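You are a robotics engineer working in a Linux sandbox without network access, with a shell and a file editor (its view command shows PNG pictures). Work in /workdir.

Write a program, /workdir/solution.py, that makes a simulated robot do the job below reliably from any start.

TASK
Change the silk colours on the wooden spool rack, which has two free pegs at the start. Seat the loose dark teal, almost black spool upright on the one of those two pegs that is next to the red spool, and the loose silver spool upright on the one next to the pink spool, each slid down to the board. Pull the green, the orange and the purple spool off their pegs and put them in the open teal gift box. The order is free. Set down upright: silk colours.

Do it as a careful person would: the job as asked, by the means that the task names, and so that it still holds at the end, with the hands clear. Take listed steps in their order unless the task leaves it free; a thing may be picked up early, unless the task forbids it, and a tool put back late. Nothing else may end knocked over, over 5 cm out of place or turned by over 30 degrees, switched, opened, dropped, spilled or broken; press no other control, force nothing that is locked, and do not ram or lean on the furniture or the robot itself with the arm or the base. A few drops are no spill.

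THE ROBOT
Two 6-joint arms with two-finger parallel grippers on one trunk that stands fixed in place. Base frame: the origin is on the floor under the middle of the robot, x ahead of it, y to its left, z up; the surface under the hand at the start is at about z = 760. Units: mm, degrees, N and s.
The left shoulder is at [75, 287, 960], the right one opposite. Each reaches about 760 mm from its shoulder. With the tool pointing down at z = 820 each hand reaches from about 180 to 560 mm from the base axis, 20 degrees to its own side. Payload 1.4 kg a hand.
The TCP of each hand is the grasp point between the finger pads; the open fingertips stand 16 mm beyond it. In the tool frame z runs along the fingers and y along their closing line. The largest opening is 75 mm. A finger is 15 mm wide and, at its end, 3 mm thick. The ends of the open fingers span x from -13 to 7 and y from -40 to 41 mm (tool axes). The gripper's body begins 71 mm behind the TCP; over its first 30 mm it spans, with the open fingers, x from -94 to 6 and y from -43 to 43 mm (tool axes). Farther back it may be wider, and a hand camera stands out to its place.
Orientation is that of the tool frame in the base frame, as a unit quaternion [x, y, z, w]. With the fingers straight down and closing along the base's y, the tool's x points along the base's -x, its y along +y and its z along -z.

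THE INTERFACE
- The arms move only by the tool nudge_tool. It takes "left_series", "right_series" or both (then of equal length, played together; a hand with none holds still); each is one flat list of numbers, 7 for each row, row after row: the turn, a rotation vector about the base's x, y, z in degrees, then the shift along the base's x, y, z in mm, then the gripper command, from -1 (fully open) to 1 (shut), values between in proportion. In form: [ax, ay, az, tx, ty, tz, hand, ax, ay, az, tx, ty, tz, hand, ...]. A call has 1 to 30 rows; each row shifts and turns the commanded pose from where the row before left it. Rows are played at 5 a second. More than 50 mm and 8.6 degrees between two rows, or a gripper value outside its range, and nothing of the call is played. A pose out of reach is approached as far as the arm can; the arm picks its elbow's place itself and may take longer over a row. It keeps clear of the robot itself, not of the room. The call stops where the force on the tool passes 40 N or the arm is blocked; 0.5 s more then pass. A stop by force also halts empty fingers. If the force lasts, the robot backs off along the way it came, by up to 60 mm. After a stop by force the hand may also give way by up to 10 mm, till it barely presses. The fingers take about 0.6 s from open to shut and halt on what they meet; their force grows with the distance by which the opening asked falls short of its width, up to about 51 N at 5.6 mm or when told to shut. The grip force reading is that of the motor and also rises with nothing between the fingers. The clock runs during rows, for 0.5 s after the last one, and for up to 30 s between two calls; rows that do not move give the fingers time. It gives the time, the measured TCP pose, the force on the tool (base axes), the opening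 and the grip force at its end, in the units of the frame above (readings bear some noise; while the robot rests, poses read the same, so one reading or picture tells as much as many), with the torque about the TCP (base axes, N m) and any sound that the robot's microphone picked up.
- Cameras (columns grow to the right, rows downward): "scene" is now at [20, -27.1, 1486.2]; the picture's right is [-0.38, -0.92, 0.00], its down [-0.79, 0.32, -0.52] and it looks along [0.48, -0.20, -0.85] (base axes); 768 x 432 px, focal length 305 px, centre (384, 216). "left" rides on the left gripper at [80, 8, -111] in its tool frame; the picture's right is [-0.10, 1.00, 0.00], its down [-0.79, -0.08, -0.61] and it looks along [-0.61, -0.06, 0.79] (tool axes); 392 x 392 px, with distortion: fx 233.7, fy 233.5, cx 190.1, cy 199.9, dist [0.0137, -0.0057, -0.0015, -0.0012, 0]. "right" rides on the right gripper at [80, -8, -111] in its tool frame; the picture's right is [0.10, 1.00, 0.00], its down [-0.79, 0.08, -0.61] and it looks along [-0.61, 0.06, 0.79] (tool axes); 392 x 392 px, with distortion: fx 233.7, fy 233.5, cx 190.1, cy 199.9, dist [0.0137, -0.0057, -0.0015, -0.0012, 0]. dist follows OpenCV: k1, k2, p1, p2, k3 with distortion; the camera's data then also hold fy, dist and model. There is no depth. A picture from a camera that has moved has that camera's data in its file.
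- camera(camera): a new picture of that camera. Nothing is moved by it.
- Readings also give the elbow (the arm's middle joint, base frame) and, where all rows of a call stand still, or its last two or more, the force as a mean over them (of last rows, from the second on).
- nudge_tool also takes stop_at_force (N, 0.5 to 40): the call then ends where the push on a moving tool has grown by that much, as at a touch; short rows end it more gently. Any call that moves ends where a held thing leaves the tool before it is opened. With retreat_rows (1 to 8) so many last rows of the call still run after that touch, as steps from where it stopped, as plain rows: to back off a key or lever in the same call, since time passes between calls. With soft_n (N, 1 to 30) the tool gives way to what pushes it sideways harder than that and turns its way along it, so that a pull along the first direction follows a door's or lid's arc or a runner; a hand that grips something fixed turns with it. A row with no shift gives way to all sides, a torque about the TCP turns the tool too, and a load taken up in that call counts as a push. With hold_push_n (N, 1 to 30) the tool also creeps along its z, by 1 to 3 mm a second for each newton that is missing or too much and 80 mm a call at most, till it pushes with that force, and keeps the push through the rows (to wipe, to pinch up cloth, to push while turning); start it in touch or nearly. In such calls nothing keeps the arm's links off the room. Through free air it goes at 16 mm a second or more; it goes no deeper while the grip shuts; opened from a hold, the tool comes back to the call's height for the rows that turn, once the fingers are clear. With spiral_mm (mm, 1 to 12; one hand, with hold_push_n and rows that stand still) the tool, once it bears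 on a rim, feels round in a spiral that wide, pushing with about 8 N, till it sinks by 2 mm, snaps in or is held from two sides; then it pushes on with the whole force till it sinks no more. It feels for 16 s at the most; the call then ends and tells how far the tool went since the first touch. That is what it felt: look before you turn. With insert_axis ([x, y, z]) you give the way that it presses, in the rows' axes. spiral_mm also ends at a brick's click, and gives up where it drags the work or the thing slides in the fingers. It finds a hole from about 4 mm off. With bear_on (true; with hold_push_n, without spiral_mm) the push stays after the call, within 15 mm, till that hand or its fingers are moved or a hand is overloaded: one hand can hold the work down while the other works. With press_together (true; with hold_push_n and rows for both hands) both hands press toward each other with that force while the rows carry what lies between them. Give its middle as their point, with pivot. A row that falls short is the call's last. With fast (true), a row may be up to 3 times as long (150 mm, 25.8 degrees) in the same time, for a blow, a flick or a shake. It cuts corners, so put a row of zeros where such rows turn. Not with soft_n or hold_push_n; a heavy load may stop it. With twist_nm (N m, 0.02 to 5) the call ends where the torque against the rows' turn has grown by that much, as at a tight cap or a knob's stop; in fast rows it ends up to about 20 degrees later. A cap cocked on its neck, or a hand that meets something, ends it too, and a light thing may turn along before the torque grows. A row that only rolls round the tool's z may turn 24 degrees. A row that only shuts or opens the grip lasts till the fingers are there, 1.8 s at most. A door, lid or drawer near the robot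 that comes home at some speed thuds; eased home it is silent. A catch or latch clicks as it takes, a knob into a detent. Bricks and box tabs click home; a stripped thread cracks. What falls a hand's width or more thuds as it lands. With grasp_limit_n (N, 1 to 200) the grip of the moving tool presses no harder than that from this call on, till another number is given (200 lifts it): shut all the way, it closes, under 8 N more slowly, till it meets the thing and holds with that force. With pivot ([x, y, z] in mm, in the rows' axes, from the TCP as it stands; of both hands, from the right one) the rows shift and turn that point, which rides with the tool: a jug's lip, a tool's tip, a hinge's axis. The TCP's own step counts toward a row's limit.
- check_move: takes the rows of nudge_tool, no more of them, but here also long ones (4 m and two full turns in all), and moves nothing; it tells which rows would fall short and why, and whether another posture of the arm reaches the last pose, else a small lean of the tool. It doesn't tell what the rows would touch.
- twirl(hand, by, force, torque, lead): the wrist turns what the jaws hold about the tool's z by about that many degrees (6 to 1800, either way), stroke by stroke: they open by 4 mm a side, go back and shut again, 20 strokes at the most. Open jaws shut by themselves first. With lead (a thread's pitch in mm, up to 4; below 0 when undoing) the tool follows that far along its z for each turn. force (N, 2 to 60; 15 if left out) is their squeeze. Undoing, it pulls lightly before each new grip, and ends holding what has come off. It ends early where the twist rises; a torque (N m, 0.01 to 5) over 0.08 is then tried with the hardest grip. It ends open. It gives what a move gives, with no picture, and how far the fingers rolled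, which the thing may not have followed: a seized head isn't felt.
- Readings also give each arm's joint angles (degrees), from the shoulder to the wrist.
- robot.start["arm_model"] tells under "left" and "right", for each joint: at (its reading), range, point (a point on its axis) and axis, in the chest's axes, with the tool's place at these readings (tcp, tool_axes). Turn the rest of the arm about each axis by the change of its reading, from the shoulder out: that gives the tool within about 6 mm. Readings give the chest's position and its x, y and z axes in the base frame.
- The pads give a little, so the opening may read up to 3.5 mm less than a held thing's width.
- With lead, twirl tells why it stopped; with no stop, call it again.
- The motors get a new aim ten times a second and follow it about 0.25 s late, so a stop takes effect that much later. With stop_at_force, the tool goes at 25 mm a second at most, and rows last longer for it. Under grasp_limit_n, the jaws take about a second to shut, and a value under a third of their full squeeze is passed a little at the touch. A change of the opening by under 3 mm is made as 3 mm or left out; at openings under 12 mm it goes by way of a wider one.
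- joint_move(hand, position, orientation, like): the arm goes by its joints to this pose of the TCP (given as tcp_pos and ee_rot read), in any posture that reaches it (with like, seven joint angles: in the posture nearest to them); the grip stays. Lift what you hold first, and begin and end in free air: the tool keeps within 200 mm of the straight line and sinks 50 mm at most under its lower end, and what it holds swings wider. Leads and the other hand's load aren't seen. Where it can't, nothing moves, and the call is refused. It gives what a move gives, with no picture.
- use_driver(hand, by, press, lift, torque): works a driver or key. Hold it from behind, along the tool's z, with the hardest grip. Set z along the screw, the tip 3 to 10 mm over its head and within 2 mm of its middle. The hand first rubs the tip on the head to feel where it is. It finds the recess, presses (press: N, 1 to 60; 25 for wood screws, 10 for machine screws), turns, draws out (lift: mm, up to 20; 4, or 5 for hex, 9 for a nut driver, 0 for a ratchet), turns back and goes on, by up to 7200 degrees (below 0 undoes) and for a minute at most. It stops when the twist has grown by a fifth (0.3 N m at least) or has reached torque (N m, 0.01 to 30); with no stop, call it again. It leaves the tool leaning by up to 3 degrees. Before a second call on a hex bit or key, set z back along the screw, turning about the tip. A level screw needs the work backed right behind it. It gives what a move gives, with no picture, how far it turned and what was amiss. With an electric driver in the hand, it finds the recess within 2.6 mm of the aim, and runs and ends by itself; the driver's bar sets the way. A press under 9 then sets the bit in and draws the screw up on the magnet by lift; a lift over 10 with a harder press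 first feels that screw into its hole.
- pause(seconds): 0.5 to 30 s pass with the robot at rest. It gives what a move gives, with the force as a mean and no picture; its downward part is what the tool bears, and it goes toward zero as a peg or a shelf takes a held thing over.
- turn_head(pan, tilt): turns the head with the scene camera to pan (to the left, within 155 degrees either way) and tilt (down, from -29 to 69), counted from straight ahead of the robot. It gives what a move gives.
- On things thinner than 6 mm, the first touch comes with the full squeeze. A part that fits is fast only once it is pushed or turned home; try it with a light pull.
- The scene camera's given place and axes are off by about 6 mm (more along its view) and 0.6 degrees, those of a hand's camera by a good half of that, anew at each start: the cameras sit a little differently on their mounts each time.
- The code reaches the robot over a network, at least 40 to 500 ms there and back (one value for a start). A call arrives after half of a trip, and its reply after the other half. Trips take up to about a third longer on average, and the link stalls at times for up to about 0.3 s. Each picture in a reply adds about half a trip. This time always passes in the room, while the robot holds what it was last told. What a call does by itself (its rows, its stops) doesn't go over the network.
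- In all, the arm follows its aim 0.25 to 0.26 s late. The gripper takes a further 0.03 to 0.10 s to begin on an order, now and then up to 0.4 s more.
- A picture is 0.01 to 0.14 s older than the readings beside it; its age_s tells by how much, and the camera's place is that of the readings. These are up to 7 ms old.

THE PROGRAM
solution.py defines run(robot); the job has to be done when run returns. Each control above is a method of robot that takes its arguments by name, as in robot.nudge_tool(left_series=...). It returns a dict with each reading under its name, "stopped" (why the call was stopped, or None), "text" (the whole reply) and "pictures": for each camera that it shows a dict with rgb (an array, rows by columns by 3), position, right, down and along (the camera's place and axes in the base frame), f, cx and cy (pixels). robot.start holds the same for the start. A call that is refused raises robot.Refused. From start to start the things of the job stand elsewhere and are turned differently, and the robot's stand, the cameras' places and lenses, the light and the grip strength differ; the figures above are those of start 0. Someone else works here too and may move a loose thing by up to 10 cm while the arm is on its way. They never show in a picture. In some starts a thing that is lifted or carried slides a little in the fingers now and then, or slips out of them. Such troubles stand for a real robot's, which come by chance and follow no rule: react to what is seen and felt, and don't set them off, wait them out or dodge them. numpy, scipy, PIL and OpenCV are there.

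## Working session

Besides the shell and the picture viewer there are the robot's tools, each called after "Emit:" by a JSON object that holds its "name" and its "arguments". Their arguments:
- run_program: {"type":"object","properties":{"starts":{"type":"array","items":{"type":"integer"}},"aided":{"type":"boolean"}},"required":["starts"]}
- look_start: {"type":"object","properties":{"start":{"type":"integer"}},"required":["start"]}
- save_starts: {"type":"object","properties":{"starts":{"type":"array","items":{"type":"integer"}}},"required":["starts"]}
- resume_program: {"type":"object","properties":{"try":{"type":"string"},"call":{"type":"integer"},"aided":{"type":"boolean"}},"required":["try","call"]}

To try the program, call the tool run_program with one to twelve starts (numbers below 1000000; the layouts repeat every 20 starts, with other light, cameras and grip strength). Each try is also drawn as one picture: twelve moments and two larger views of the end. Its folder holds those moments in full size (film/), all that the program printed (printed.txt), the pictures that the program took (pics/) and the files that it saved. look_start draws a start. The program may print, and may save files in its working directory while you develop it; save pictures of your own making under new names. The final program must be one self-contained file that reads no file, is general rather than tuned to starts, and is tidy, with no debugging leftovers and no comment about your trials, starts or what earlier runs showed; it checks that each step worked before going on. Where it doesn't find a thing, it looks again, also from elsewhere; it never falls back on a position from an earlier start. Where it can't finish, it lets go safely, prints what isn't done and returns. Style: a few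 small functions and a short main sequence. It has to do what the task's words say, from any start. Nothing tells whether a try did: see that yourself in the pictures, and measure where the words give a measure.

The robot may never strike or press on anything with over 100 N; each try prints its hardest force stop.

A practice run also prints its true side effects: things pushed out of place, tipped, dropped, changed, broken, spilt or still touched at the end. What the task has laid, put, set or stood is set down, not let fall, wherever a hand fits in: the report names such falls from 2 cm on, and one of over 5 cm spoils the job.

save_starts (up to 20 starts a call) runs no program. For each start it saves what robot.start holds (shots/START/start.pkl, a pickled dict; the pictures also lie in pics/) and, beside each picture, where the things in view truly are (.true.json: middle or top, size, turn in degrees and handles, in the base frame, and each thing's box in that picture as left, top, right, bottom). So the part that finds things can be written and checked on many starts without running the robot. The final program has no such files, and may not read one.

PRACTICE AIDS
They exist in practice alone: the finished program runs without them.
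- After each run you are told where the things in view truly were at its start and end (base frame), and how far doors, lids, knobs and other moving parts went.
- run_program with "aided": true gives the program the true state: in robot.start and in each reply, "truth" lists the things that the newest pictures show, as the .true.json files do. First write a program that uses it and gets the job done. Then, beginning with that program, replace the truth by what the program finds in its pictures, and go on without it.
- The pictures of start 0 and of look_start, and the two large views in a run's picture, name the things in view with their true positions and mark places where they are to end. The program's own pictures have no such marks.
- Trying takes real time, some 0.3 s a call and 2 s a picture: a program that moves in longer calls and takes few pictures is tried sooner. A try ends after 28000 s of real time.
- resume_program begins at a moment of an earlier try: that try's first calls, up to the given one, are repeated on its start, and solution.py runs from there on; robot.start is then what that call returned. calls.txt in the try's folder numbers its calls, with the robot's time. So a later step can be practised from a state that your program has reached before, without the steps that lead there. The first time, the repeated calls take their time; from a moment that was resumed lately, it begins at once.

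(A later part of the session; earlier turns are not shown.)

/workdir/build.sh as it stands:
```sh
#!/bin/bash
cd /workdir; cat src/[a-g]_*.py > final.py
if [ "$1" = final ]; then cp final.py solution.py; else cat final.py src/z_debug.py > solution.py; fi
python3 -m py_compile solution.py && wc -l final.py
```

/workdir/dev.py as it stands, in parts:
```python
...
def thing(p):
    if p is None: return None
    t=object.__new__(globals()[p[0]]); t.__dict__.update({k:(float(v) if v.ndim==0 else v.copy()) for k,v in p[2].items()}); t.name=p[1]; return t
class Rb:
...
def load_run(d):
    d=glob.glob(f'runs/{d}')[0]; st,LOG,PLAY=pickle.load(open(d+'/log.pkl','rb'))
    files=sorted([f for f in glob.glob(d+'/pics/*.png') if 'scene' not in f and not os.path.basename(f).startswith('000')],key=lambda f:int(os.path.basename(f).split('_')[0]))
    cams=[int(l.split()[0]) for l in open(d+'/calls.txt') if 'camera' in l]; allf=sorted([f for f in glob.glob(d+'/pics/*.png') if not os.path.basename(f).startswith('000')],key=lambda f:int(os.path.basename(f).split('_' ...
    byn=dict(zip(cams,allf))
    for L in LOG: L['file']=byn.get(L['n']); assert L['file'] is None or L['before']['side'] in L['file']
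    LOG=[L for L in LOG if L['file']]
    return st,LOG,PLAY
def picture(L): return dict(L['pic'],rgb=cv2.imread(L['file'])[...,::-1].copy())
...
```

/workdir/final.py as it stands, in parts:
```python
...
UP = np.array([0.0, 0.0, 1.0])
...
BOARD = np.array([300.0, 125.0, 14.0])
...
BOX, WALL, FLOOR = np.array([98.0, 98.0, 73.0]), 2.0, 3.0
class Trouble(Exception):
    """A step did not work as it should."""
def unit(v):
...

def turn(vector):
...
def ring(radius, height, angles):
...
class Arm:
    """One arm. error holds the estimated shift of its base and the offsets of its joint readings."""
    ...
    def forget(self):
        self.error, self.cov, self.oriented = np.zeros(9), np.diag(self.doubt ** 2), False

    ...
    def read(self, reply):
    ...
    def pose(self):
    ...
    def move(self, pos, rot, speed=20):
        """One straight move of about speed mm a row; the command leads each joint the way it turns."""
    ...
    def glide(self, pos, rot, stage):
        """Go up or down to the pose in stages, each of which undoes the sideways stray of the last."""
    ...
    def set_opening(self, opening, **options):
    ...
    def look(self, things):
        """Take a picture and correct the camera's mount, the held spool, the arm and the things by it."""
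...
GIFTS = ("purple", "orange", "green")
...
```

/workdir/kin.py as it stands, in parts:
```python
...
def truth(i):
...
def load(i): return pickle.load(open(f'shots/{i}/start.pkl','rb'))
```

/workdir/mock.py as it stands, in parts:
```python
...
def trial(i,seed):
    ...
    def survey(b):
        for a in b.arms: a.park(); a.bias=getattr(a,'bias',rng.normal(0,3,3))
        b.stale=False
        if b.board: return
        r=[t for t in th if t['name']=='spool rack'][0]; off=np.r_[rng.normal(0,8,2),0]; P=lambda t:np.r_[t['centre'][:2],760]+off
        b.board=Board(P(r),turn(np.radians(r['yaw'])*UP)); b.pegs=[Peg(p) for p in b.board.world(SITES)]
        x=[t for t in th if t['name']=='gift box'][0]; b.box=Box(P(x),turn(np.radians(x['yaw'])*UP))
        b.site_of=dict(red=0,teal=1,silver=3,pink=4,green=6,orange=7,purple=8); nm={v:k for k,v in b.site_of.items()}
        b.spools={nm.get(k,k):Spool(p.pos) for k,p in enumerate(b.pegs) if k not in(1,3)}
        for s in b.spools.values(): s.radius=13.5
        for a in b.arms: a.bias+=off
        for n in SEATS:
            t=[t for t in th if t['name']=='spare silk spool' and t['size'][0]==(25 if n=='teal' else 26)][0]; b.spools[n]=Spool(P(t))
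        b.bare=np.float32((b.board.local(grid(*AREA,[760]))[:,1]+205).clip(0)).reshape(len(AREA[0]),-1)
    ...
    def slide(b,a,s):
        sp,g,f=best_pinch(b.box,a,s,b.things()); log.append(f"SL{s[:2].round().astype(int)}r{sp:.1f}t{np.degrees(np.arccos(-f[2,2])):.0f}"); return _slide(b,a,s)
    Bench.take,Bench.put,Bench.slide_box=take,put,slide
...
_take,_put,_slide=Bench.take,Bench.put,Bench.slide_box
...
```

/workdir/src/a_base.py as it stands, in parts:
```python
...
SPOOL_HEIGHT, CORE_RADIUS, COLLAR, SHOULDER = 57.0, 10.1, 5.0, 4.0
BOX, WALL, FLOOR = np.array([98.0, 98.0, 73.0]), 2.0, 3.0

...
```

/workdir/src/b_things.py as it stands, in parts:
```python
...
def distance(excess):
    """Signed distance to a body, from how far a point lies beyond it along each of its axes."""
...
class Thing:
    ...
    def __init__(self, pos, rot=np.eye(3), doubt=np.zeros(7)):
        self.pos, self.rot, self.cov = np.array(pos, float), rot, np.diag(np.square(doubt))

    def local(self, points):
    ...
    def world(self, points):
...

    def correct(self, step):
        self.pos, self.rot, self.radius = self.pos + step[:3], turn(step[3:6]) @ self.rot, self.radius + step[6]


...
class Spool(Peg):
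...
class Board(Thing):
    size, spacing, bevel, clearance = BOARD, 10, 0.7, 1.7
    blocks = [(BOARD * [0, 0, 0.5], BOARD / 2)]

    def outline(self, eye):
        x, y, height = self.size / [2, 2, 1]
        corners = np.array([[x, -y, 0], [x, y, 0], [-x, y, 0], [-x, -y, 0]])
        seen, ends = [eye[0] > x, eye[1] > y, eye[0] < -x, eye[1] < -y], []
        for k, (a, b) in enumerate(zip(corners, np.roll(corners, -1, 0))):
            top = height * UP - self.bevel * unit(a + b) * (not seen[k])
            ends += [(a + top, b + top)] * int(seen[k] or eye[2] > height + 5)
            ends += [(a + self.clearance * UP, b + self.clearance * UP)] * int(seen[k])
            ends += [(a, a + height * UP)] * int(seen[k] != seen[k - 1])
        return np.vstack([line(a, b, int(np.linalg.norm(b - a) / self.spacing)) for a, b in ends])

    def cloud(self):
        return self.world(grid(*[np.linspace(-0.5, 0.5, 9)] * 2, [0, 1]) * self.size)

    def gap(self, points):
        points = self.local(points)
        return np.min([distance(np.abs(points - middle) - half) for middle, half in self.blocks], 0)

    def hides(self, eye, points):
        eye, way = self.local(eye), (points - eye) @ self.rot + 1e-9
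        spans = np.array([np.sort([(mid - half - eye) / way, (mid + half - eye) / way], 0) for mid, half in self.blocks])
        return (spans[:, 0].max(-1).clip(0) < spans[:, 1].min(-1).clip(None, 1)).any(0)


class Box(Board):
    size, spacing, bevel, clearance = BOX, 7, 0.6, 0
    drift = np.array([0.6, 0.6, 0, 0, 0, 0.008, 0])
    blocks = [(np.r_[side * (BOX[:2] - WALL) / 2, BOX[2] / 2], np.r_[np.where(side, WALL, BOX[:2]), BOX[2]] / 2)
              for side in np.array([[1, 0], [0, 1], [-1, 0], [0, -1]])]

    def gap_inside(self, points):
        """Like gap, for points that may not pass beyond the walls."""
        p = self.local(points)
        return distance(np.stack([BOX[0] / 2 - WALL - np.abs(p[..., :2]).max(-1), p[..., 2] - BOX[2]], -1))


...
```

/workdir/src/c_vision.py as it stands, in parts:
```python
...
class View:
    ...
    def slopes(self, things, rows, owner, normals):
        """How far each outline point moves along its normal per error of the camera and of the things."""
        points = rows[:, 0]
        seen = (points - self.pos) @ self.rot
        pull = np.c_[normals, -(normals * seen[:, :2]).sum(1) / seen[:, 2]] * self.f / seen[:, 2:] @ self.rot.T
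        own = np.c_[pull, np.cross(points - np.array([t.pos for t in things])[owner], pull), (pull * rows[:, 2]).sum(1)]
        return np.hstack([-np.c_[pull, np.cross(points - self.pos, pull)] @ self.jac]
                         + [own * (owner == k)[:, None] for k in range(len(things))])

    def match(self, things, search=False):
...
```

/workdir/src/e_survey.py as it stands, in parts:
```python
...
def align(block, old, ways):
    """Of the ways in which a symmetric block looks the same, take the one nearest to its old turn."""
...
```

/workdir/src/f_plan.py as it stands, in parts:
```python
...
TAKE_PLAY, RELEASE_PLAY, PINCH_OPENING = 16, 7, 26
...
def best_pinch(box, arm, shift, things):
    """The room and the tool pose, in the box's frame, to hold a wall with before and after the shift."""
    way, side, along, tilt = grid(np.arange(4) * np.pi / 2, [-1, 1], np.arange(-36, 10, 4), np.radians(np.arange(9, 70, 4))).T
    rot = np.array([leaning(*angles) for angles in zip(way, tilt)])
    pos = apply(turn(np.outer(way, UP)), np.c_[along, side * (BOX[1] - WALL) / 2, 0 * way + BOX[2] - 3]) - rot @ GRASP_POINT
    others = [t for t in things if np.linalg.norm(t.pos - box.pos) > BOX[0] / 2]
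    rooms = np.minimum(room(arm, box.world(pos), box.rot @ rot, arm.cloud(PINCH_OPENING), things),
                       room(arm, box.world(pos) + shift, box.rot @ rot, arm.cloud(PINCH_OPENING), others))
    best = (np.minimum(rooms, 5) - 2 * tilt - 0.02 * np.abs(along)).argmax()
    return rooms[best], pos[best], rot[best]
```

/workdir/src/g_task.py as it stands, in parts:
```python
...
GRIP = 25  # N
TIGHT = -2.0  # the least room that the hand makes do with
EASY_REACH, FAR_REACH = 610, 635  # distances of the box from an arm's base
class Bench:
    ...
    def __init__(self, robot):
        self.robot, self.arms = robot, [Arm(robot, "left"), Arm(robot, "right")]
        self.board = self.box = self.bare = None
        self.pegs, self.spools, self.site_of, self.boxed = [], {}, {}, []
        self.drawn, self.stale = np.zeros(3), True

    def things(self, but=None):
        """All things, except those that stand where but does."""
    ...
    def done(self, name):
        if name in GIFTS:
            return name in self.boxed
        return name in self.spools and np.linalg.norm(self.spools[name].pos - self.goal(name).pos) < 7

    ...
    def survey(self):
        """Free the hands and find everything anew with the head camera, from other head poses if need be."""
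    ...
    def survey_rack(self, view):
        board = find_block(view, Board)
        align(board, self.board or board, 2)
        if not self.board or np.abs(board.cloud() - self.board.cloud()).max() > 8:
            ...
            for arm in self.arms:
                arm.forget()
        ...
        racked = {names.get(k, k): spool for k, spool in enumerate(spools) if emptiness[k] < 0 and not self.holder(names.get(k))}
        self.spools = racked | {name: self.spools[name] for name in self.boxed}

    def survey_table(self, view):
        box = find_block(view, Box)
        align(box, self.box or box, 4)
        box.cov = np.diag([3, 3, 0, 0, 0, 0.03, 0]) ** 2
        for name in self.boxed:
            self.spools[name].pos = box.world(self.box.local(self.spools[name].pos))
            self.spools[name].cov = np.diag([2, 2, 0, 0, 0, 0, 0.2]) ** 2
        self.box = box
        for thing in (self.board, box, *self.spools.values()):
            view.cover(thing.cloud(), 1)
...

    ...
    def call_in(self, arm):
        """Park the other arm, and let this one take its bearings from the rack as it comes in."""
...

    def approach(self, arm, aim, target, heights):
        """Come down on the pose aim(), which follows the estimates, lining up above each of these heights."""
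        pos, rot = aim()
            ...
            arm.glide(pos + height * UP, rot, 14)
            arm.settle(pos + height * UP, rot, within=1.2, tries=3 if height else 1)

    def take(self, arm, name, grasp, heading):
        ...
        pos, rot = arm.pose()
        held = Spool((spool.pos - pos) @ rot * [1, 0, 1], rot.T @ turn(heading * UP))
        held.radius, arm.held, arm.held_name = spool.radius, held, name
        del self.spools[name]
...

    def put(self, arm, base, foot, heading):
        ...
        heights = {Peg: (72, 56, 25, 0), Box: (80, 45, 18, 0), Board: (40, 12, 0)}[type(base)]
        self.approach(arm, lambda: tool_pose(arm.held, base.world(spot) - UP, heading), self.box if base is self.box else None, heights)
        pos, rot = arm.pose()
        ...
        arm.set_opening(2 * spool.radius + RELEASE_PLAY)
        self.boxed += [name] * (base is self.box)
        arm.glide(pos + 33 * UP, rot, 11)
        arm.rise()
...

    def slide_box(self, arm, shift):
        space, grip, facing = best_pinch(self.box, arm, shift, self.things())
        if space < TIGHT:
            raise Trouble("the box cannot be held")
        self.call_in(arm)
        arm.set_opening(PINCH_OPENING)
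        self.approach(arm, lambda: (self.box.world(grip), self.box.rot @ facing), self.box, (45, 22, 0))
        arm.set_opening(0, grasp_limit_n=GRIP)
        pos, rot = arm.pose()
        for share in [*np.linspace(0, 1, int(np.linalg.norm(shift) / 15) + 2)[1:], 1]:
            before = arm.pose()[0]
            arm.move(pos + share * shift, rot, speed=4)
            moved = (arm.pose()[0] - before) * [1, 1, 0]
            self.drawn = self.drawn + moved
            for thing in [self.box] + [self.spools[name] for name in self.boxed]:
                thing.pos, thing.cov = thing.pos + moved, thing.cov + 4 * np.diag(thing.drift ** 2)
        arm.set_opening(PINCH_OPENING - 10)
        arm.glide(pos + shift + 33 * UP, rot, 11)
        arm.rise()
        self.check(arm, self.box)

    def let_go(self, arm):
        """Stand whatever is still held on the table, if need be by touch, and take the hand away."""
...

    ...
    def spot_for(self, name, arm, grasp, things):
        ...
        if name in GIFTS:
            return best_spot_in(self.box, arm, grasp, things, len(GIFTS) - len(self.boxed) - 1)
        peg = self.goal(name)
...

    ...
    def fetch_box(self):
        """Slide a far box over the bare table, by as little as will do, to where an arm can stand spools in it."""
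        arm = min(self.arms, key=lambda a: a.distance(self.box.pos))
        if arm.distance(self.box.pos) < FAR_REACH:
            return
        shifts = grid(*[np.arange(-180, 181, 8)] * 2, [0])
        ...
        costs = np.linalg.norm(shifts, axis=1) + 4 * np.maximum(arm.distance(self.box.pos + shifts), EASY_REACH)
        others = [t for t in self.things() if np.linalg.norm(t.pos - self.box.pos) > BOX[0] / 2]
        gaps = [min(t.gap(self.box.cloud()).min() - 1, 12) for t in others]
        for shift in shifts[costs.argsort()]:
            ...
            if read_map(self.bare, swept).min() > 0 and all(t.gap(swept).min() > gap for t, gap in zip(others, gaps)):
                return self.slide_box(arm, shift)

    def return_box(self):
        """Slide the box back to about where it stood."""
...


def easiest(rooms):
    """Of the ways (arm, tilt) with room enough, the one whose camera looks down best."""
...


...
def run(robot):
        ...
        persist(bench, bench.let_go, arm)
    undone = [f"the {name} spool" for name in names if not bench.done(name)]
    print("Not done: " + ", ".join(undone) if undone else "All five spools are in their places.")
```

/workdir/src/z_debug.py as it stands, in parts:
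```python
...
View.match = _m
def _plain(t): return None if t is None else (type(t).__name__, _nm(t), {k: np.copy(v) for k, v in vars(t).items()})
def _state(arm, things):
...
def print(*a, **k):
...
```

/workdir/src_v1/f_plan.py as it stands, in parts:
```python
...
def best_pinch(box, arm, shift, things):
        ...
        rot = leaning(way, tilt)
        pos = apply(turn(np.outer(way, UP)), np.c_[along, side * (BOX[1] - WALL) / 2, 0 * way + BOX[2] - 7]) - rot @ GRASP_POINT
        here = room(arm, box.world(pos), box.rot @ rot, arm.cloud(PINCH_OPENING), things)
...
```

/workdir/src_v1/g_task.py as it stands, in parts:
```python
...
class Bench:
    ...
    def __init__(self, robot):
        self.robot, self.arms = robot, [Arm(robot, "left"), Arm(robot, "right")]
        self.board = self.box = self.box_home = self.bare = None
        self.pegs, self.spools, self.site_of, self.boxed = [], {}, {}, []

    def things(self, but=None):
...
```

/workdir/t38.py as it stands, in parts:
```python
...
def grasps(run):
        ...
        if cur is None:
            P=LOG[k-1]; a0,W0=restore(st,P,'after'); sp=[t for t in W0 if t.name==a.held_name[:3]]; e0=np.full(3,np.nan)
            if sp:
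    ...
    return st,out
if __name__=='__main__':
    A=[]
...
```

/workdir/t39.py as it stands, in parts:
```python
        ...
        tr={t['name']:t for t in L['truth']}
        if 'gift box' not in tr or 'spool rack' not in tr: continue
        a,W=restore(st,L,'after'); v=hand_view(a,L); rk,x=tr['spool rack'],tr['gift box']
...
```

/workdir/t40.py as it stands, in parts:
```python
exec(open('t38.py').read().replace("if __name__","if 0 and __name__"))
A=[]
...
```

```bash
cd /workdir && python3 - <<'E'
p='src/b_things.py'; s=open(p).read()
s=s.replace("size, spacing, bevel, clearance = BOARD, 10, 0.7, 1.7","size, spacing, clearance = BOARD, 10, 1.7\n    insets = 0.7, 0  # how far inside its true place a far and a near top edge shows")
s=s.replace("top = height * UP - self.bevel * unit(a + b) * (not seen[k])","top = height * UP - self.insets[int(seen[k])] * unit(a + b)")
s=s.replace("size, spacing, bevel, clearance = BOX, 7, 0.6, 0","size, spacing, clearance, insets = BOX, 7, 0.8, (0, 0.8)")
open(p,'w').write(s)
E
./build.sh; cat > t41.py <<'E'
# full estimator replay with the current code:  t41.py 'python statement' RUN...
exec(open('t38.py').read().replace("if __name__","if 0 and __name__"))
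_load=load_run
def plain(t): return None if t is None else (type(t).__name__,getattr(t,'name','HELD'),{k:np.copy(v) for k,v in vars(t).items() if k!='name'})
def load_run(name):
    st,LOG,PLAY=_load(name); rb=Rb(st); arms={k:Arm(rb,k) for k in('left','right')}; mine={}; prev={}; NEW=[]
    for L in LOG:
        B=L['before']; a=arms[B['side']]; rb.pic=picture(L); a.joints,a.opening=B['joints'],B['opening']; W=[]
        if not B['oriented']: a.forget()
        keys=[(p[1],k if p[0]=='Peg' else 0) for k,p in enumerate(B['things'])]
        if B['held'] and not a.held:
            sp=mine[(B['held_name'][:3],0)]
            P=[p for p in PLAY if p[0]<L['n'] and p[1]==a.side and np.allclose(p[4][-1],p[2]) and len(p[4])==3 and np.allclose(p[4][0],p[2])][-1]; j=a.joints; a.joints=P[5]; pos,rot=a.pose(); a.joints=j
            hd=unit(np.cross(rot[:,1],UP)); a.held=Spool((sp.pos+PUSH*np.arccos(-rot[2,2])*hd-pos)@rot*[1,0,1],rot.T@turn(np.arctan2(hd[1],hd[0])*UP)); a.held.radius=sp.radius; a.held_name=B['held_name']
        if not B['held']: a.held=None
        for key,p in zip(keys,B['things']):
            if key not in prev or not np.allclose(prev[key][2]['pos'],p[2]['pos']): mine[key]=thing(p)
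            W.append(mine[key])
        f=a.look(W); FITS.append((name,L['n'],{getattr(t,'name','HELD'):v for t,v in f.items()}))
        prev=dict(zip(keys,L['after']['things']))
        NEW.append(dict(L,after=dict(L['after'],error=a.error.copy(),mount=a.mount,held=plain(a.held),things=[plain(t) for t in W])))
    return st,NEW,PLAY
PUSH=0; FITS=[]; exec(sys.argv[1]); A=[]
for r in sys.argv[2:]:
    for g in grasps(r)[1]: A.append((g,np.median(g['errs'],0)))
for key in sorted({(g['src'],g['base'],g['name'] in GIFTS) for g,e in A}):
    S=[(g,e) for g,e in A if (g['src'],g['base'],g['name'] in GIFTS)==key]; E=np.array([e for g,e in S])
    print(key,len(S),'held',E.mean(0),'+-',E.std(0),'max',np.abs(E).max(0))
print('low fits',[(n[-2:],k,{a:round(float(v),1) for a,v in f.items()}) for n,k,f in FITS if f and (np.median(list(f.values()))<.6 or f.get('Box',1)<.5)][:8])
E
export OMP_NUM_THREADS=1; time (python3 t41.py pass 011_start{40,42,43,47} > /tmp/m1 2>&1 & python3 t41.py pass 011_start{44,57,52} > /tmp/m2 2>&1; wait); cat /tmp/m1 /tmp/m2
```

```text
1034 final.py
('rack', 'gift', True) 9 held [ 3.57  0.03 -1.26] +- [1.02 0.42 0.36] max [5.3  0.9  1.76]
('rack', 'spoo', True) 3 held [ 1.11 -0.37 -0.23] +- [0.3  0.1  0.43] max [1.48 0.51 0.79]
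('tabl', 'gift', True) 3 held [ 3.09  0.94 -1.73] +- [0.82 0.25 0.01] max [4.06 1.26 1.75]
('tabl', 'spoo', False) 8 held [ 0.35  0.1  -0.3 ] +- [0.86 0.29 0.4 ] max [2.25 0.51 0.89]
low fits [('42', 90, {'Boa': 0.9, 'Box': 0.2, 'Peg': 0.9, 'pur': 1.0, 'ora': 1.0, 'pin': 1.0, 'red': 0.7, 'sil': 0.9})]
('rack', 'gift', True) 7 held [ 2.62 -0.07 -0.93] +- [0.96 0.39 0.39] max [4.58 0.63 1.69]
('rack', 'spoo', True) 2 held [ 0.07 -1.01 -0.52] +- [1.31 0.94 0.11] max [1.38 1.95 0.63]
('tabl', 'gift', True) 2 held [ 1.87 -0.21 -0.67] +- [0.59 0.26 0.27] max [2.46 0.47 0.94]
('tabl', 'spoo', False) 6 held [ 0.49  0.15 -0.13] +- [0.55 0.35 0.13] max [1.37 0.63 0.25]
low fits [('57', 81, {'Boa': 0.9, 'Box': 0.1, '9': 1.0, 'sil': 0.9, 'tea': 1.0})]
real	1m25.460s
user	2m19.601s
sys	0m4.460s
```

```bash
cd /workdir && export OMP_NUM_THREADS=1; run(){ echo "$1: $(python3 t41.py "$1" 011_start{40,42,57} 2>&1 | grep "'rack', 'gift'")"; }; (run "Box.insets=(.6,0);Box.clearance=0" ; run "Box.insets=(.6,0);Box.clearance=0;Box.size=np.array([97,97,73.])";  run "Box.insets=(1,1);Box.clearance=0"; run "Box.insets=(.6,0);Box.clearance=0;Box.size=np.array([98,98,72.5])" ) > /tmp/m1 & (run "Box.insets=(.6,.6);Box.clearance=.8;Box.size=np.array([97.4,97.4,73])"; run "Box.insets=(.6,0);Box.clearance=1.5"; run "BLOOM=0;Box.insets=(.6,0);Box.clearance=0"; run "Box.insets=(1.5,0);Box.clearance=0") > /tmp/m2; wait; cat /tmp/m1 /tmp/m2
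```

```text
Box.insets=(.6,0);Box.clearance=0: ('rack', 'gift', True) 9 held [ 3.32  0.04 -0.77] +- [0.84 0.38 0.22] max [4.92 0.71 1.13]
Box.insets=(.6,0);Box.clearance=0;Box.size=np.array([97,97,73.]): ('rack', 'gift', True) 9 held [ 2.2   0.12 -0.2 ] +- [0.8  0.37 0.17] max [3.76 0.56 0.45]
Box.insets=(1,1);Box.clearance=0: ('rack', 'gift', True) 9 held [ 2.55  0.08 -0.34] +- [0.74 0.36 0.14] max [4.13 0.61 0.58]
Box.insets=(.6,0);Box.clearance=0;Box.size=np.array([98,98,72.5]): ('rack', 'gift', True) 9 held [ 3.43  0.03 -0.32] +- [0.78 0.39 0.21] max [4.97 0.71 0.66]
Box.insets=(.6,.6);Box.clearance=.8;Box.size=np.array([97.4,97.4,73]): ('rack', 'gift', True) 9 held [ 2.34  0.12 -0.39] +- [0.84 0.38 0.17] max [3.96 0.59 0.67]
Box.insets=(.6,0);Box.clearance=1.5: ('rack', 'gift', True) 9 held [ 3.24  0.05 -0.77] +- [0.71 0.38 0.22] max [4.46 0.7  1.12]
BLOOM=0;Box.insets=(.6,0);Box.clearance=0: ('rack', 'gift', True) 9 held [ 4.09 -0.17 -0.65] +- [1.21 0.38 0.26] max [6.48 0.94 1.03]
Box.insets=(1.5,0);Box.clearance=0: ('rack', 'gift', True) 9 held [2.51 0.16 0.03] +- [0.65 0.42 0.32] max [3.3  0.94 0.59]
```

```bash
cd /workdir && sed -i 's/np.array(\[98.0, 98.0, 73.0\])/np.array([97.0, 97.0, 73.0])/' src/a_base.py && sed -i 's/BOX, 7, 0.8, (0, 0.8)/BOX, 7, 0.8, (0.9, 0.3)/' src/b_things.py && ./build.sh && export OMP_NUM_THREADS=1; (python3 t41.py PUSH=1.4 011_start{40,42,43,47,49} > /tmp/m1 2>&1 & python3 t41.py PUSH=1.4 011_start{44,57,52,50} > /tmp/m2 2>&1; wait); cat /tmp/m1 /tmp/m2
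```

```text
1034 final.py
('rack', 'gift', True) 9 held [0.72 0.02 0.3 ] +- [0.87 0.37 0.23] max [2.06 0.57 0.65]
('rack', 'spoo', True) 6 held [-0.32 -0.26  0.21] +- [0.4  0.19 0.32] max [1.   0.53 0.48]
('tabl', 'gift', True) 6 held [-0.67  0.51  0.83] +- [0.69 0.48 0.16] max [1.63 1.11 1.07]
('tabl', 'spoo', False) 10 held [-0.35 -0.06  0.17] +- [0.7  0.34 0.39] max [1.3  0.53 1.01]
low fits [('42', 90, {'Boa': 0.9, 'Box': 0.1, 'Peg': 0.9, 'pur': 0.9, 'ora': 1.0, 'pin': 1.0, 'red': 0.7, 'sil': 0.9})]
('rack', 'gift', True) 7 held [-0.28  0.15  0.5 ] +- [0.97 0.42 0.36] max [2.09 0.78 1.33]
('rack', 'spoo', True) 5 held [-0.2 -1.  -0.1] +- [0.99 0.62 0.37] max [2.09 2.   0.63]
('tabl', 'gift', True) 5 held [-0.81  0.    0.75] +- [0.54 0.31 0.1 ] max [1.43 0.43 0.94]
('tabl', 'spoo', False) 8 held [-0.39  0.03  0.31] +- [0.44 0.38 0.18] max [1.06 0.77 0.64]
low fits [('57', 81, {'Boa': 0.9, 'Box': 0.1, '9': 1.0, 'sil': 0.9, 'tea': 1.0})]
```

```bash
cd /workdir && cat > t42.py <<'E'
import glob,re,sys,collections,numpy as np
H=collections.defaultdict(list)
for d in sorted(glob.glob('runs/'+sys.argv[1])):
    tgt=None
    for l in open(d+'/out.txt'):
        w=l.split()
        if w[1]=='TAKE': tgt=('take',w[3][:3]); nm=w[3][:3]
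        elif w[1]=='PUT': tgt=('put'+w[2],w[2][:3] if w[2]=='Box' else '-'); base=w[2]
        elif w[1]=='SLIDE': tgt=('slide','Box')
        elif w[1]=='SAY': tgt=None
        elif w[1]=='opening' and tgt and tgt[0][:3]=='put': tgt=('after'+base,nm)
        elif w[1]=='opening' and w[2]=='0': tgt=None
        elif w[1]=='look':
            f=dict(re.findall(r' ([A-Za-z]{3,4})(\d)',l))
            if 'HELD' in f: H['held'].append(int(f['HELD']))
            if tgt: H[tgt[0]].append(int(f.get(tgt[1],10)))
            if tgt and tgt[0][:5]=='after': tgt=None
for k,v in H.items(): print(k,np.bincount(v,minlength=11))
E
python3 t42.py '011_*'; grep -h -A1 "opening 0 ->" runs/011_*/out.txt | grep -E "opening 0 -> [0-9]\." | cut -c1-70 | tr '\n' ';'; grep -h "slid\|left the tool\|REPLY" runs/011_*/out.txt | cut -c1-150 | sort | uniq -c | sort -rn | head -5
```

```text
take [  0   0   0   1   2   4   3  13  72 211   4]
held [  0   0   0   0   0   1   2  22  39 108   0]
putPeg [ 0  0  0  0  0  0  0  0  0  0 90]
afterPeg [0 0 0 0 0 0 1 6 5 8 0]
putBox [  0   0   0   1   1   3   1   4  21 120   0]
afterBox [ 0  0  0  0  0  0  5  8 14  3  0]
slide [ 0  0  0  2  1  3  5  3  9 40  2]
putBoard [ 0  0  0  0  0  0  0  0  0  0 40]
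afterBoard [ 0  0  0  0  0  0  0  1  0 11  0]
[152]   opening 0 -> 1.6 force 24.8 [694.2 141.2 831.9];[402]   opening 0 -> 1.6 force 24.3 [633.7 150.  831. ];[165]   opening 0 -> 1.5 force 26.6 [676.6  52.6 832.2];[403]   opening 0 -> 1.5 force 27.2 [625.9 126.2 831.7];[153]   opening 0 -> 1.5 force 24.8 [668.5  52.5 828.2];[584]   opening 0 -> 1.5 force 24.4 [614.6  78.2 832. ];[153]   opening 0 -> 1.3 force 27.1 [677.6  29.5 832.8];[560]   opening 0 -> 1.6 force 27.1 [591.9  81.1 829.5];[218]   opening 0 -> 1.7 force 28.5 [715.5 -28.8 832.5];[591]   opening 0 -> 1.7 force 28.5 [634.   46.9 829.1];[143]   opening 0 -> 0.0 force 31.5 [700.3  51.2 839.1];[254]   opening 0 -> 1.3 force 25.3 [698.2  55.3 831.9];
```

```bash
cd /workdir && cat > t43.py <<'E'
# disturbances: untouched things that moved, and slides of held spools
exec(open('dev.py').read())
import sys
for d in sorted(glob.glob('runs/'+sys.argv[1])):
    st,LOG,PLAY=pickle.load(open(d+'/log.pkl','rb')); s=int(d.split('start')[1]); th=kin.truth(s%20); out=[]
    T0=[t for t in th if t['name'] in('spare silk spool','gift box','spool rack')]
    for L in LOG:
        if L['before']['held']: break
        for t in L['truth'] or []:
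            if t['name'] in('spare silk spool','gift box','spool rack'):
                m=min(np.linalg.norm(np.subtract(t['centre'],u['centre'])) for u in T0 if u['name']==t['name'])
                if m>5: out.append((L['n'],t['name'],round(m)))
    sl={}
    for L in LOG:
        h=L['after']['held']
        if h: sl.setdefault((L['after']['held_name'],tuple(h[2]['rot'].ravel().round(3))),[]).append(h[2]['pos']@h[2]['rot'][:,2])
        g=L['before']['held']
        if g and h: sl[(L['after']['held_name'],tuple(h[2]['rot'].ravel().round(3)))].append(g[2]['pos']@g[2]['rot'][:,2])
    print(s,out[:2],[(k[0][0],round(float(np.ptp(v)),1)) for k,v in sl.items() if np.ptp(v)>2.5])
E
python3 t43.py '011_*'; python3 t43.py '010_*'
```

```text
40 [] []
42 [] []
43 [] []
44 [] []
47 [] []
49 [] []
50 [] [('p', 5.4)]
52 [] []
57 [] [('g', 3.7)]
59 [] []
21 [] []
32 [] [('o', 5.9)]
```

```bash
cd /workdir && python3 - <<'E'
def sub(p,*pairs):
    s=open(p).read()
    for a,b in pairs:
        assert a in s,(p,a); s=s.replace(a,b)
    open(p,'w').write(s)
sub('src/b_things.py',
('''        self.pos, self.rot, self.cov = np.array(pos, float), rot, np.diag(np.square(doubt))
''','''        self.pos, self.rot, self.cov, self.contents = np.array(pos, float), rot, np.diag(np.square(doubt)), []
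'''),
('''    def correct(self, step):
        self.pos, self.rot, self.radius = self.pos + step[:3], turn(step[3:6]) @ self.rot, self.radius + step[6]
''','''    def move_to(self, pos, rot):
        for thing in self.contents:
            thing.pos = pos + rot @ self.local(thing.pos)
        self.pos, self.rot = pos, rot

    def correct(self, step):
        self.move_to(self.pos + step[:3], turn(step[3:6]) @ self.rot)
        self.radius = self.radius + step[6]
'''))
sub('src/c_vision.py',
('''        own = np.c_[pull, np.cross(points - np.array([t.pos for t in things])[owner], pull), (pull * rows[:, 2]).sum(1)]
        return np.hstack([-np.c_[pull, np.cross(points - self.pos, pull)] @ self.jac]
                         + [own * (owner == k)[:, None] for k in range(len(things))])
''','''        twist, growth = np.cross(points, pull), (pull * rows[:, 2]).sum(1)
        columns = [-np.c_[pull, twist - np.cross(self.pos, pull)] @ self.jac]
        for thing in things:
            moves = np.array([t is thing or t in thing.contents for t in things])[owner]
            columns.append(np.c_[pull, twist - np.cross(thing.pos, pull), growth] * moves[:, None])
        return np.hstack(columns)
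'''))
sub('src/f_plan.py',("0 * way + BOX[2] - 3]","0 * way + BOX[2] - 7]"),
('''    others = [t for t in things if np.linalg.norm(t.pos - box.pos) > BOX[0] / 2]
''','''    others = [t for t in things if t not in (box, *box.contents)]
'''))
sub('src/g_task.py',
('''        self.board = self.box = self.bare = None
        self.pegs, self.spools, self.site_of, self.boxed = [], {}, {}, []
        self.drawn, self.stale = np.zeros(3), True
''','''        self.board = self.box = self.box_home = self.bare = None
        self.pegs, self.spools, self.site_of, self.stale = [], {}, {}, True
'''),
("            return name in self.boxed\n","            return name in self.spools and self.spools[name] in self.box.contents\n"),
("{name: self.spools[name] for name in self.boxed}","{name: self.spools[name] for name in GIFTS if self.done(name)}"),
('''        align(box, self.box or box, 4)
        box.cov = np.diag([3, 3, 0, 0, 0, 0.03, 0]) ** 2
        for name in self.boxed:
            self.spools[name].pos = box.world(self.box.local(self.spools[name].pos))
            self.spools[name].cov = np.diag([2, 2, 0, 0, 0, 0, 0.2]) ** 2
        self.box = box
''','''        self.box = self.box or box
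        align(box, self.box, 4)
        self.box.move_to(box.pos, box.rot)
        self.box.cov = np.diag([4, 4, 0, 0, 0, 0.03, 0]) ** 2
'''),
('''        held = Spool((spool.pos - pos) @ rot * [1, 0, 1], rot.T @ turn(heading * UP))
''','''        foot = spool.pos + ring(HELD_OFFSET * np.arccos(-rot[2, 2]), 0, heading)[0]
        held = Spool((foot - pos) @ rot * [1, 0, 1], rot.T @ turn(heading * UP))
'''),
("TIGHT = -2.0","HELD_OFFSET = 1.2  # how far ahead of its place a spool sits in the fingers, per radian of tilt\nTIGHT = -2.0"),
("        self.boxed += [name] * (base is self.box)\n","        self.box.contents += [spool] * (base is self.box)\n"),
("len(GIFTS) - len(self.boxed) - 1","len(GIFTS) - len(self.box.contents) - 1"),
("        others = [t for t in self.things() if np.linalg.norm(t.pos - self.box.pos) > BOX[0] / 2]\n","        others = [t for t in self.things() if t not in (self.box, *self.box.contents)]\n"),
("                return self.slide_box(arm, shift)\n","                self.box_home = self.box.pos if self.box_home is None else self.box_home\n                return self.slide_box(arm, shift)\n"),
('''    def approach(self, arm, aim, target, heights):
''','''    def approach(self, arm, aim, target, heights, last_tries=3):
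'''),
("tries=3 if height else 1)","tries=3 if height else last_tries)"),
("self.box if base is self.box else None, heights)","self.box if base is self.box else None, heights, 1)"),
)
p='src/g_task.py'; s=open(p).read()
a=s.index('    def slide_box('); b=s.index('    def let_go(')
s=s[:a]+'''    def slide_box(self, arm, shift):
        """Pinch a wall of the box, slide it over the table and see where it got to."""
        self.call_in(arm)
        space, grip, facing = best_pinch(self.box, arm, shift, self.things())
        if space < TIGHT:
            raise Trouble("the box cannot be held")
        arm.set_opening(PINCH_OPENING)
        self.approach(arm, lambda: (self.box.world(grip), self.box.rot @ facing), self.box, (48, 24, 0))
        arm.set_opening(0, grasp_limit_n=GRIP)
        if not WALL / 4 < arm.opening < 2 * WALL:
            raise Trouble("the fingers missed the wall of the box")
        pos, rot = arm.pose()
        for share in [*np.linspace(0, 1, int(np.linalg.norm(shift) / 15) + 2)[1:], 1]:
            arm.move(pos + share * shift, rot, speed=4)
        arm.set_opening(PINCH_OPENING - 10)
        arm.glide(pos + shift + 33 * UP, rot, 11)
        self.survey()

'''+s[b:]
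a=s.index('    def return_box('); b=s.index('def easiest(')
s=s[:a]+'''    def box_astray(self):
        return self.box_home is not None and np.linalg.norm(self.box_home - self.box.pos) > 35

    def return_box(self):
        """Slide the box back to about where it stood."""
        if self.box_astray():
            way = self.box_home - self.box.pos
            self.slide_box(min(self.arms, key=lambda a: a.distance(self.box.pos)), way - 18 * unit(way))
        if self.box_astray():
            raise Trouble("the box did not get back to its place")


'''+s[b:]
s=s.replace('''if not bench.done(name)]
''','''if not bench.done(name)] + ["putting the box back"] * bench.box_astray()
''')
s=s.replace('''        arm = min(self.arms, key=lambda a: a.distance(self.box.pos))
        if arm.distance(self.box.pos) < FAR_REACH:
''','''        arm = min(self.arms, key=lambda a: a.distance(self.box.pos))
        if arm.distance(self.box.pos) < FAR_REACH:
''')
open(p,'w').write(s)
sub('src/z_debug.py',("{k: np.copy(v) for k, v in vars(t).items()}","{k: np.copy(v) for k, v in vars(t).items() if k != 'contents'}"))
sub('dev.py',("t.name=p[1]; return t","t.name=p[1]; t.contents=[]; return t"))
sub('t41.py',("if k!='name'","if k not in('name','contents')"))
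sub('mock.py',("return _slide(b,a,s)","a.pinch=1; r=_slide(b,a,s); a.pinch=0; b.box.move_to(b.box.pos+s,b.box.rot); return r"))
E
./build.sh; export OMP_NUM_THREADS=1; (python3 mock.py 12 10 3 > /tmp/m1 2>&1 &  python3 mock.py 19 7 2  > /tmp/m2 2>&1; wait); cat /tmp/m1 /tmp/m2 | cut -c1-330; python3 t30.py 011_start59 138 197; python3 t30.py 011_start52 156 183
```

```text
1043 final.py
Traceback (most recent call last):
  File "/workdir/mock.py", line 41, in <module>
    for i in sys.argv[1:]: trial(int(i)%20,int(i))
                           ~~~~~^^^^^^^^^^^^^^^^^^
  File "/workdir/mock.py", line 38, in trial
    with contextlib.redirect_stdout(out): run(R(st))
                                          ~~~^^^^^^^
  File "<string>", line 1042, in run
TypeError: can't multiply sequence by non-int of type 'numpy.bool'
Traceback (most recent call last):
  File "/workdir/mock.py", line 41, in <module>
    for i in sys.argv[1:]: trial(int(i)%20,int(i))
                           ~~~~~^^^^^^^^^^^^^^^^^^
  File "/workdir/mock.py", line 38, in trial
    with contextlib.redirect_stdout(out): run(R(st))
                                          ~~~^^^^^^^
  File "<string>", line 1042, in run
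TypeError: can't multiply sequence by non-int of type 'numpy.bool'
138 d [0.4 0.7 0.4] {'Box': 1.0}
197 d [0.4  0.43 0.5 ] {'HELD': 1.0, 'Boa': 0.7, 'Box': 0.4, 'gre': 1.0, 'red': 1.0}
156 d [ 0.73  1.18 -0.31] {'Boa': 0.4, 'Box': 1.0, 'gre': 1.0, 'red': 0.9}
183 d [ 0.49 -0.11 -1.11] {'Boa': 0.5, 'Box': 1.0, 'gre': 1.0, 'red': 1.0}
```

```bash
cd /workdir && sed -i 's/return self.box_home is not None and np.linalg.norm(self.box_home - self.box.pos) > 35/return self.box_home is not None and bool(np.linalg.norm(self.box_home - self.box.pos) > 35)/' src/g_task.py && ./build.sh; export OMP_NUM_THREADS=1; (python3 mock.py 12 10 3 > /tmp/m1 2>&1 &  python3 mock.py 19 7 2  > /tmp/m2 2>&1; wait); cat /tmp/m1 /tmp/m2 | cut -c1-330; python3 t24.py 011_start43 | tail -3
```

```text
1043 final.py
12 te:R41(9)>Peg(3.8) si:R21(10)>Peg(6.5) SL[-108   84]r2.2t69 pu:R33(6)>Boa[ -60 -130] pu:L49(10)>Box(3.0) or:R49(8)>Boa[ -90 -130] or:L49(10)>Box(2.0) gr:R61(4)>Boa[ -90 -130] gr:L45(10)>Box(4.6) SL[ 94 -73]r5.4t65 | OK;  118
10 te:R41(9)>Peg(6.6) si:R17(9)>Peg(6.5) SL[-92  20]r5.3t61 pu:R25(6)>Boa[ -30 -130] pu:L45(10)>Box(1.1) or:R33(6)>Boa[ -90 -130] or:L45(10)>Box(1.5) gr:R49(8)>Boa[-120 -130] gr:L41(10)>Box(1.2) SL[ 74 -16]r5.8t57 | OK;  124
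3 te:L37(10)>Peg(7.0) si:R21(8)>Peg(7.5) SL[-60  20]r5.2t53 pu:L49(7)>Box(3.6) or:L49(6)>Box(2.5) gr:L53(7)>Boa[-120 -130] gr:L37(10)>Box(2.2) SL[ 43 -14]r5.0t49 | OK;  75
19 te:R25(10)>Peg(5.9) si:R17(9)>Peg(7.2) SL[-76  28]r6.2t61 pu:L49(7)>Box(3.0) or:L49(5)>Box(2.9) gr:L49(3)>Box(3.5) SL[ 59 -22]r6.6t57 | OK;  47
7 te:R33(7)>Peg(9.6) si:R17(8)>Peg(6.4) SL[-44  12]r6.9t53 pu:R29(9)>Boa[ -60 -130] pu:L45(10)>Box(3.2) or:R37(8)>Boa[ -90 -130] or:L49(10)>Box(3.2) gr:R49(8)>Boa[-150 -110] gr:L49(10)>Box(3.5) SL[27 -7]r5.0t45 | OK;  110
2 te:R25(8)>Peg(10.0) si:R13(8)>Peg(7.4) SL[-36  20]r6.6t49 pu:L49(7)>Box(3.5) or:L49(7)>Box(2.2) gr:L49(6)>Box(1.3) SL[ 20 -11]r6.6t45 | OK;  46
011_start43/scene378.pkl off [4. 5.] box [-52.  77.] R R - - - 9 spots 29 5.8
011_start43/scene380.pkl off [4. 5.] box [-52.  76.] R R - - - 9 spots 30 6.3
011_start43/scene382.pkl off [4. 5.] box [-51.  77.] R R - - - 9 spots 29 6.1
```

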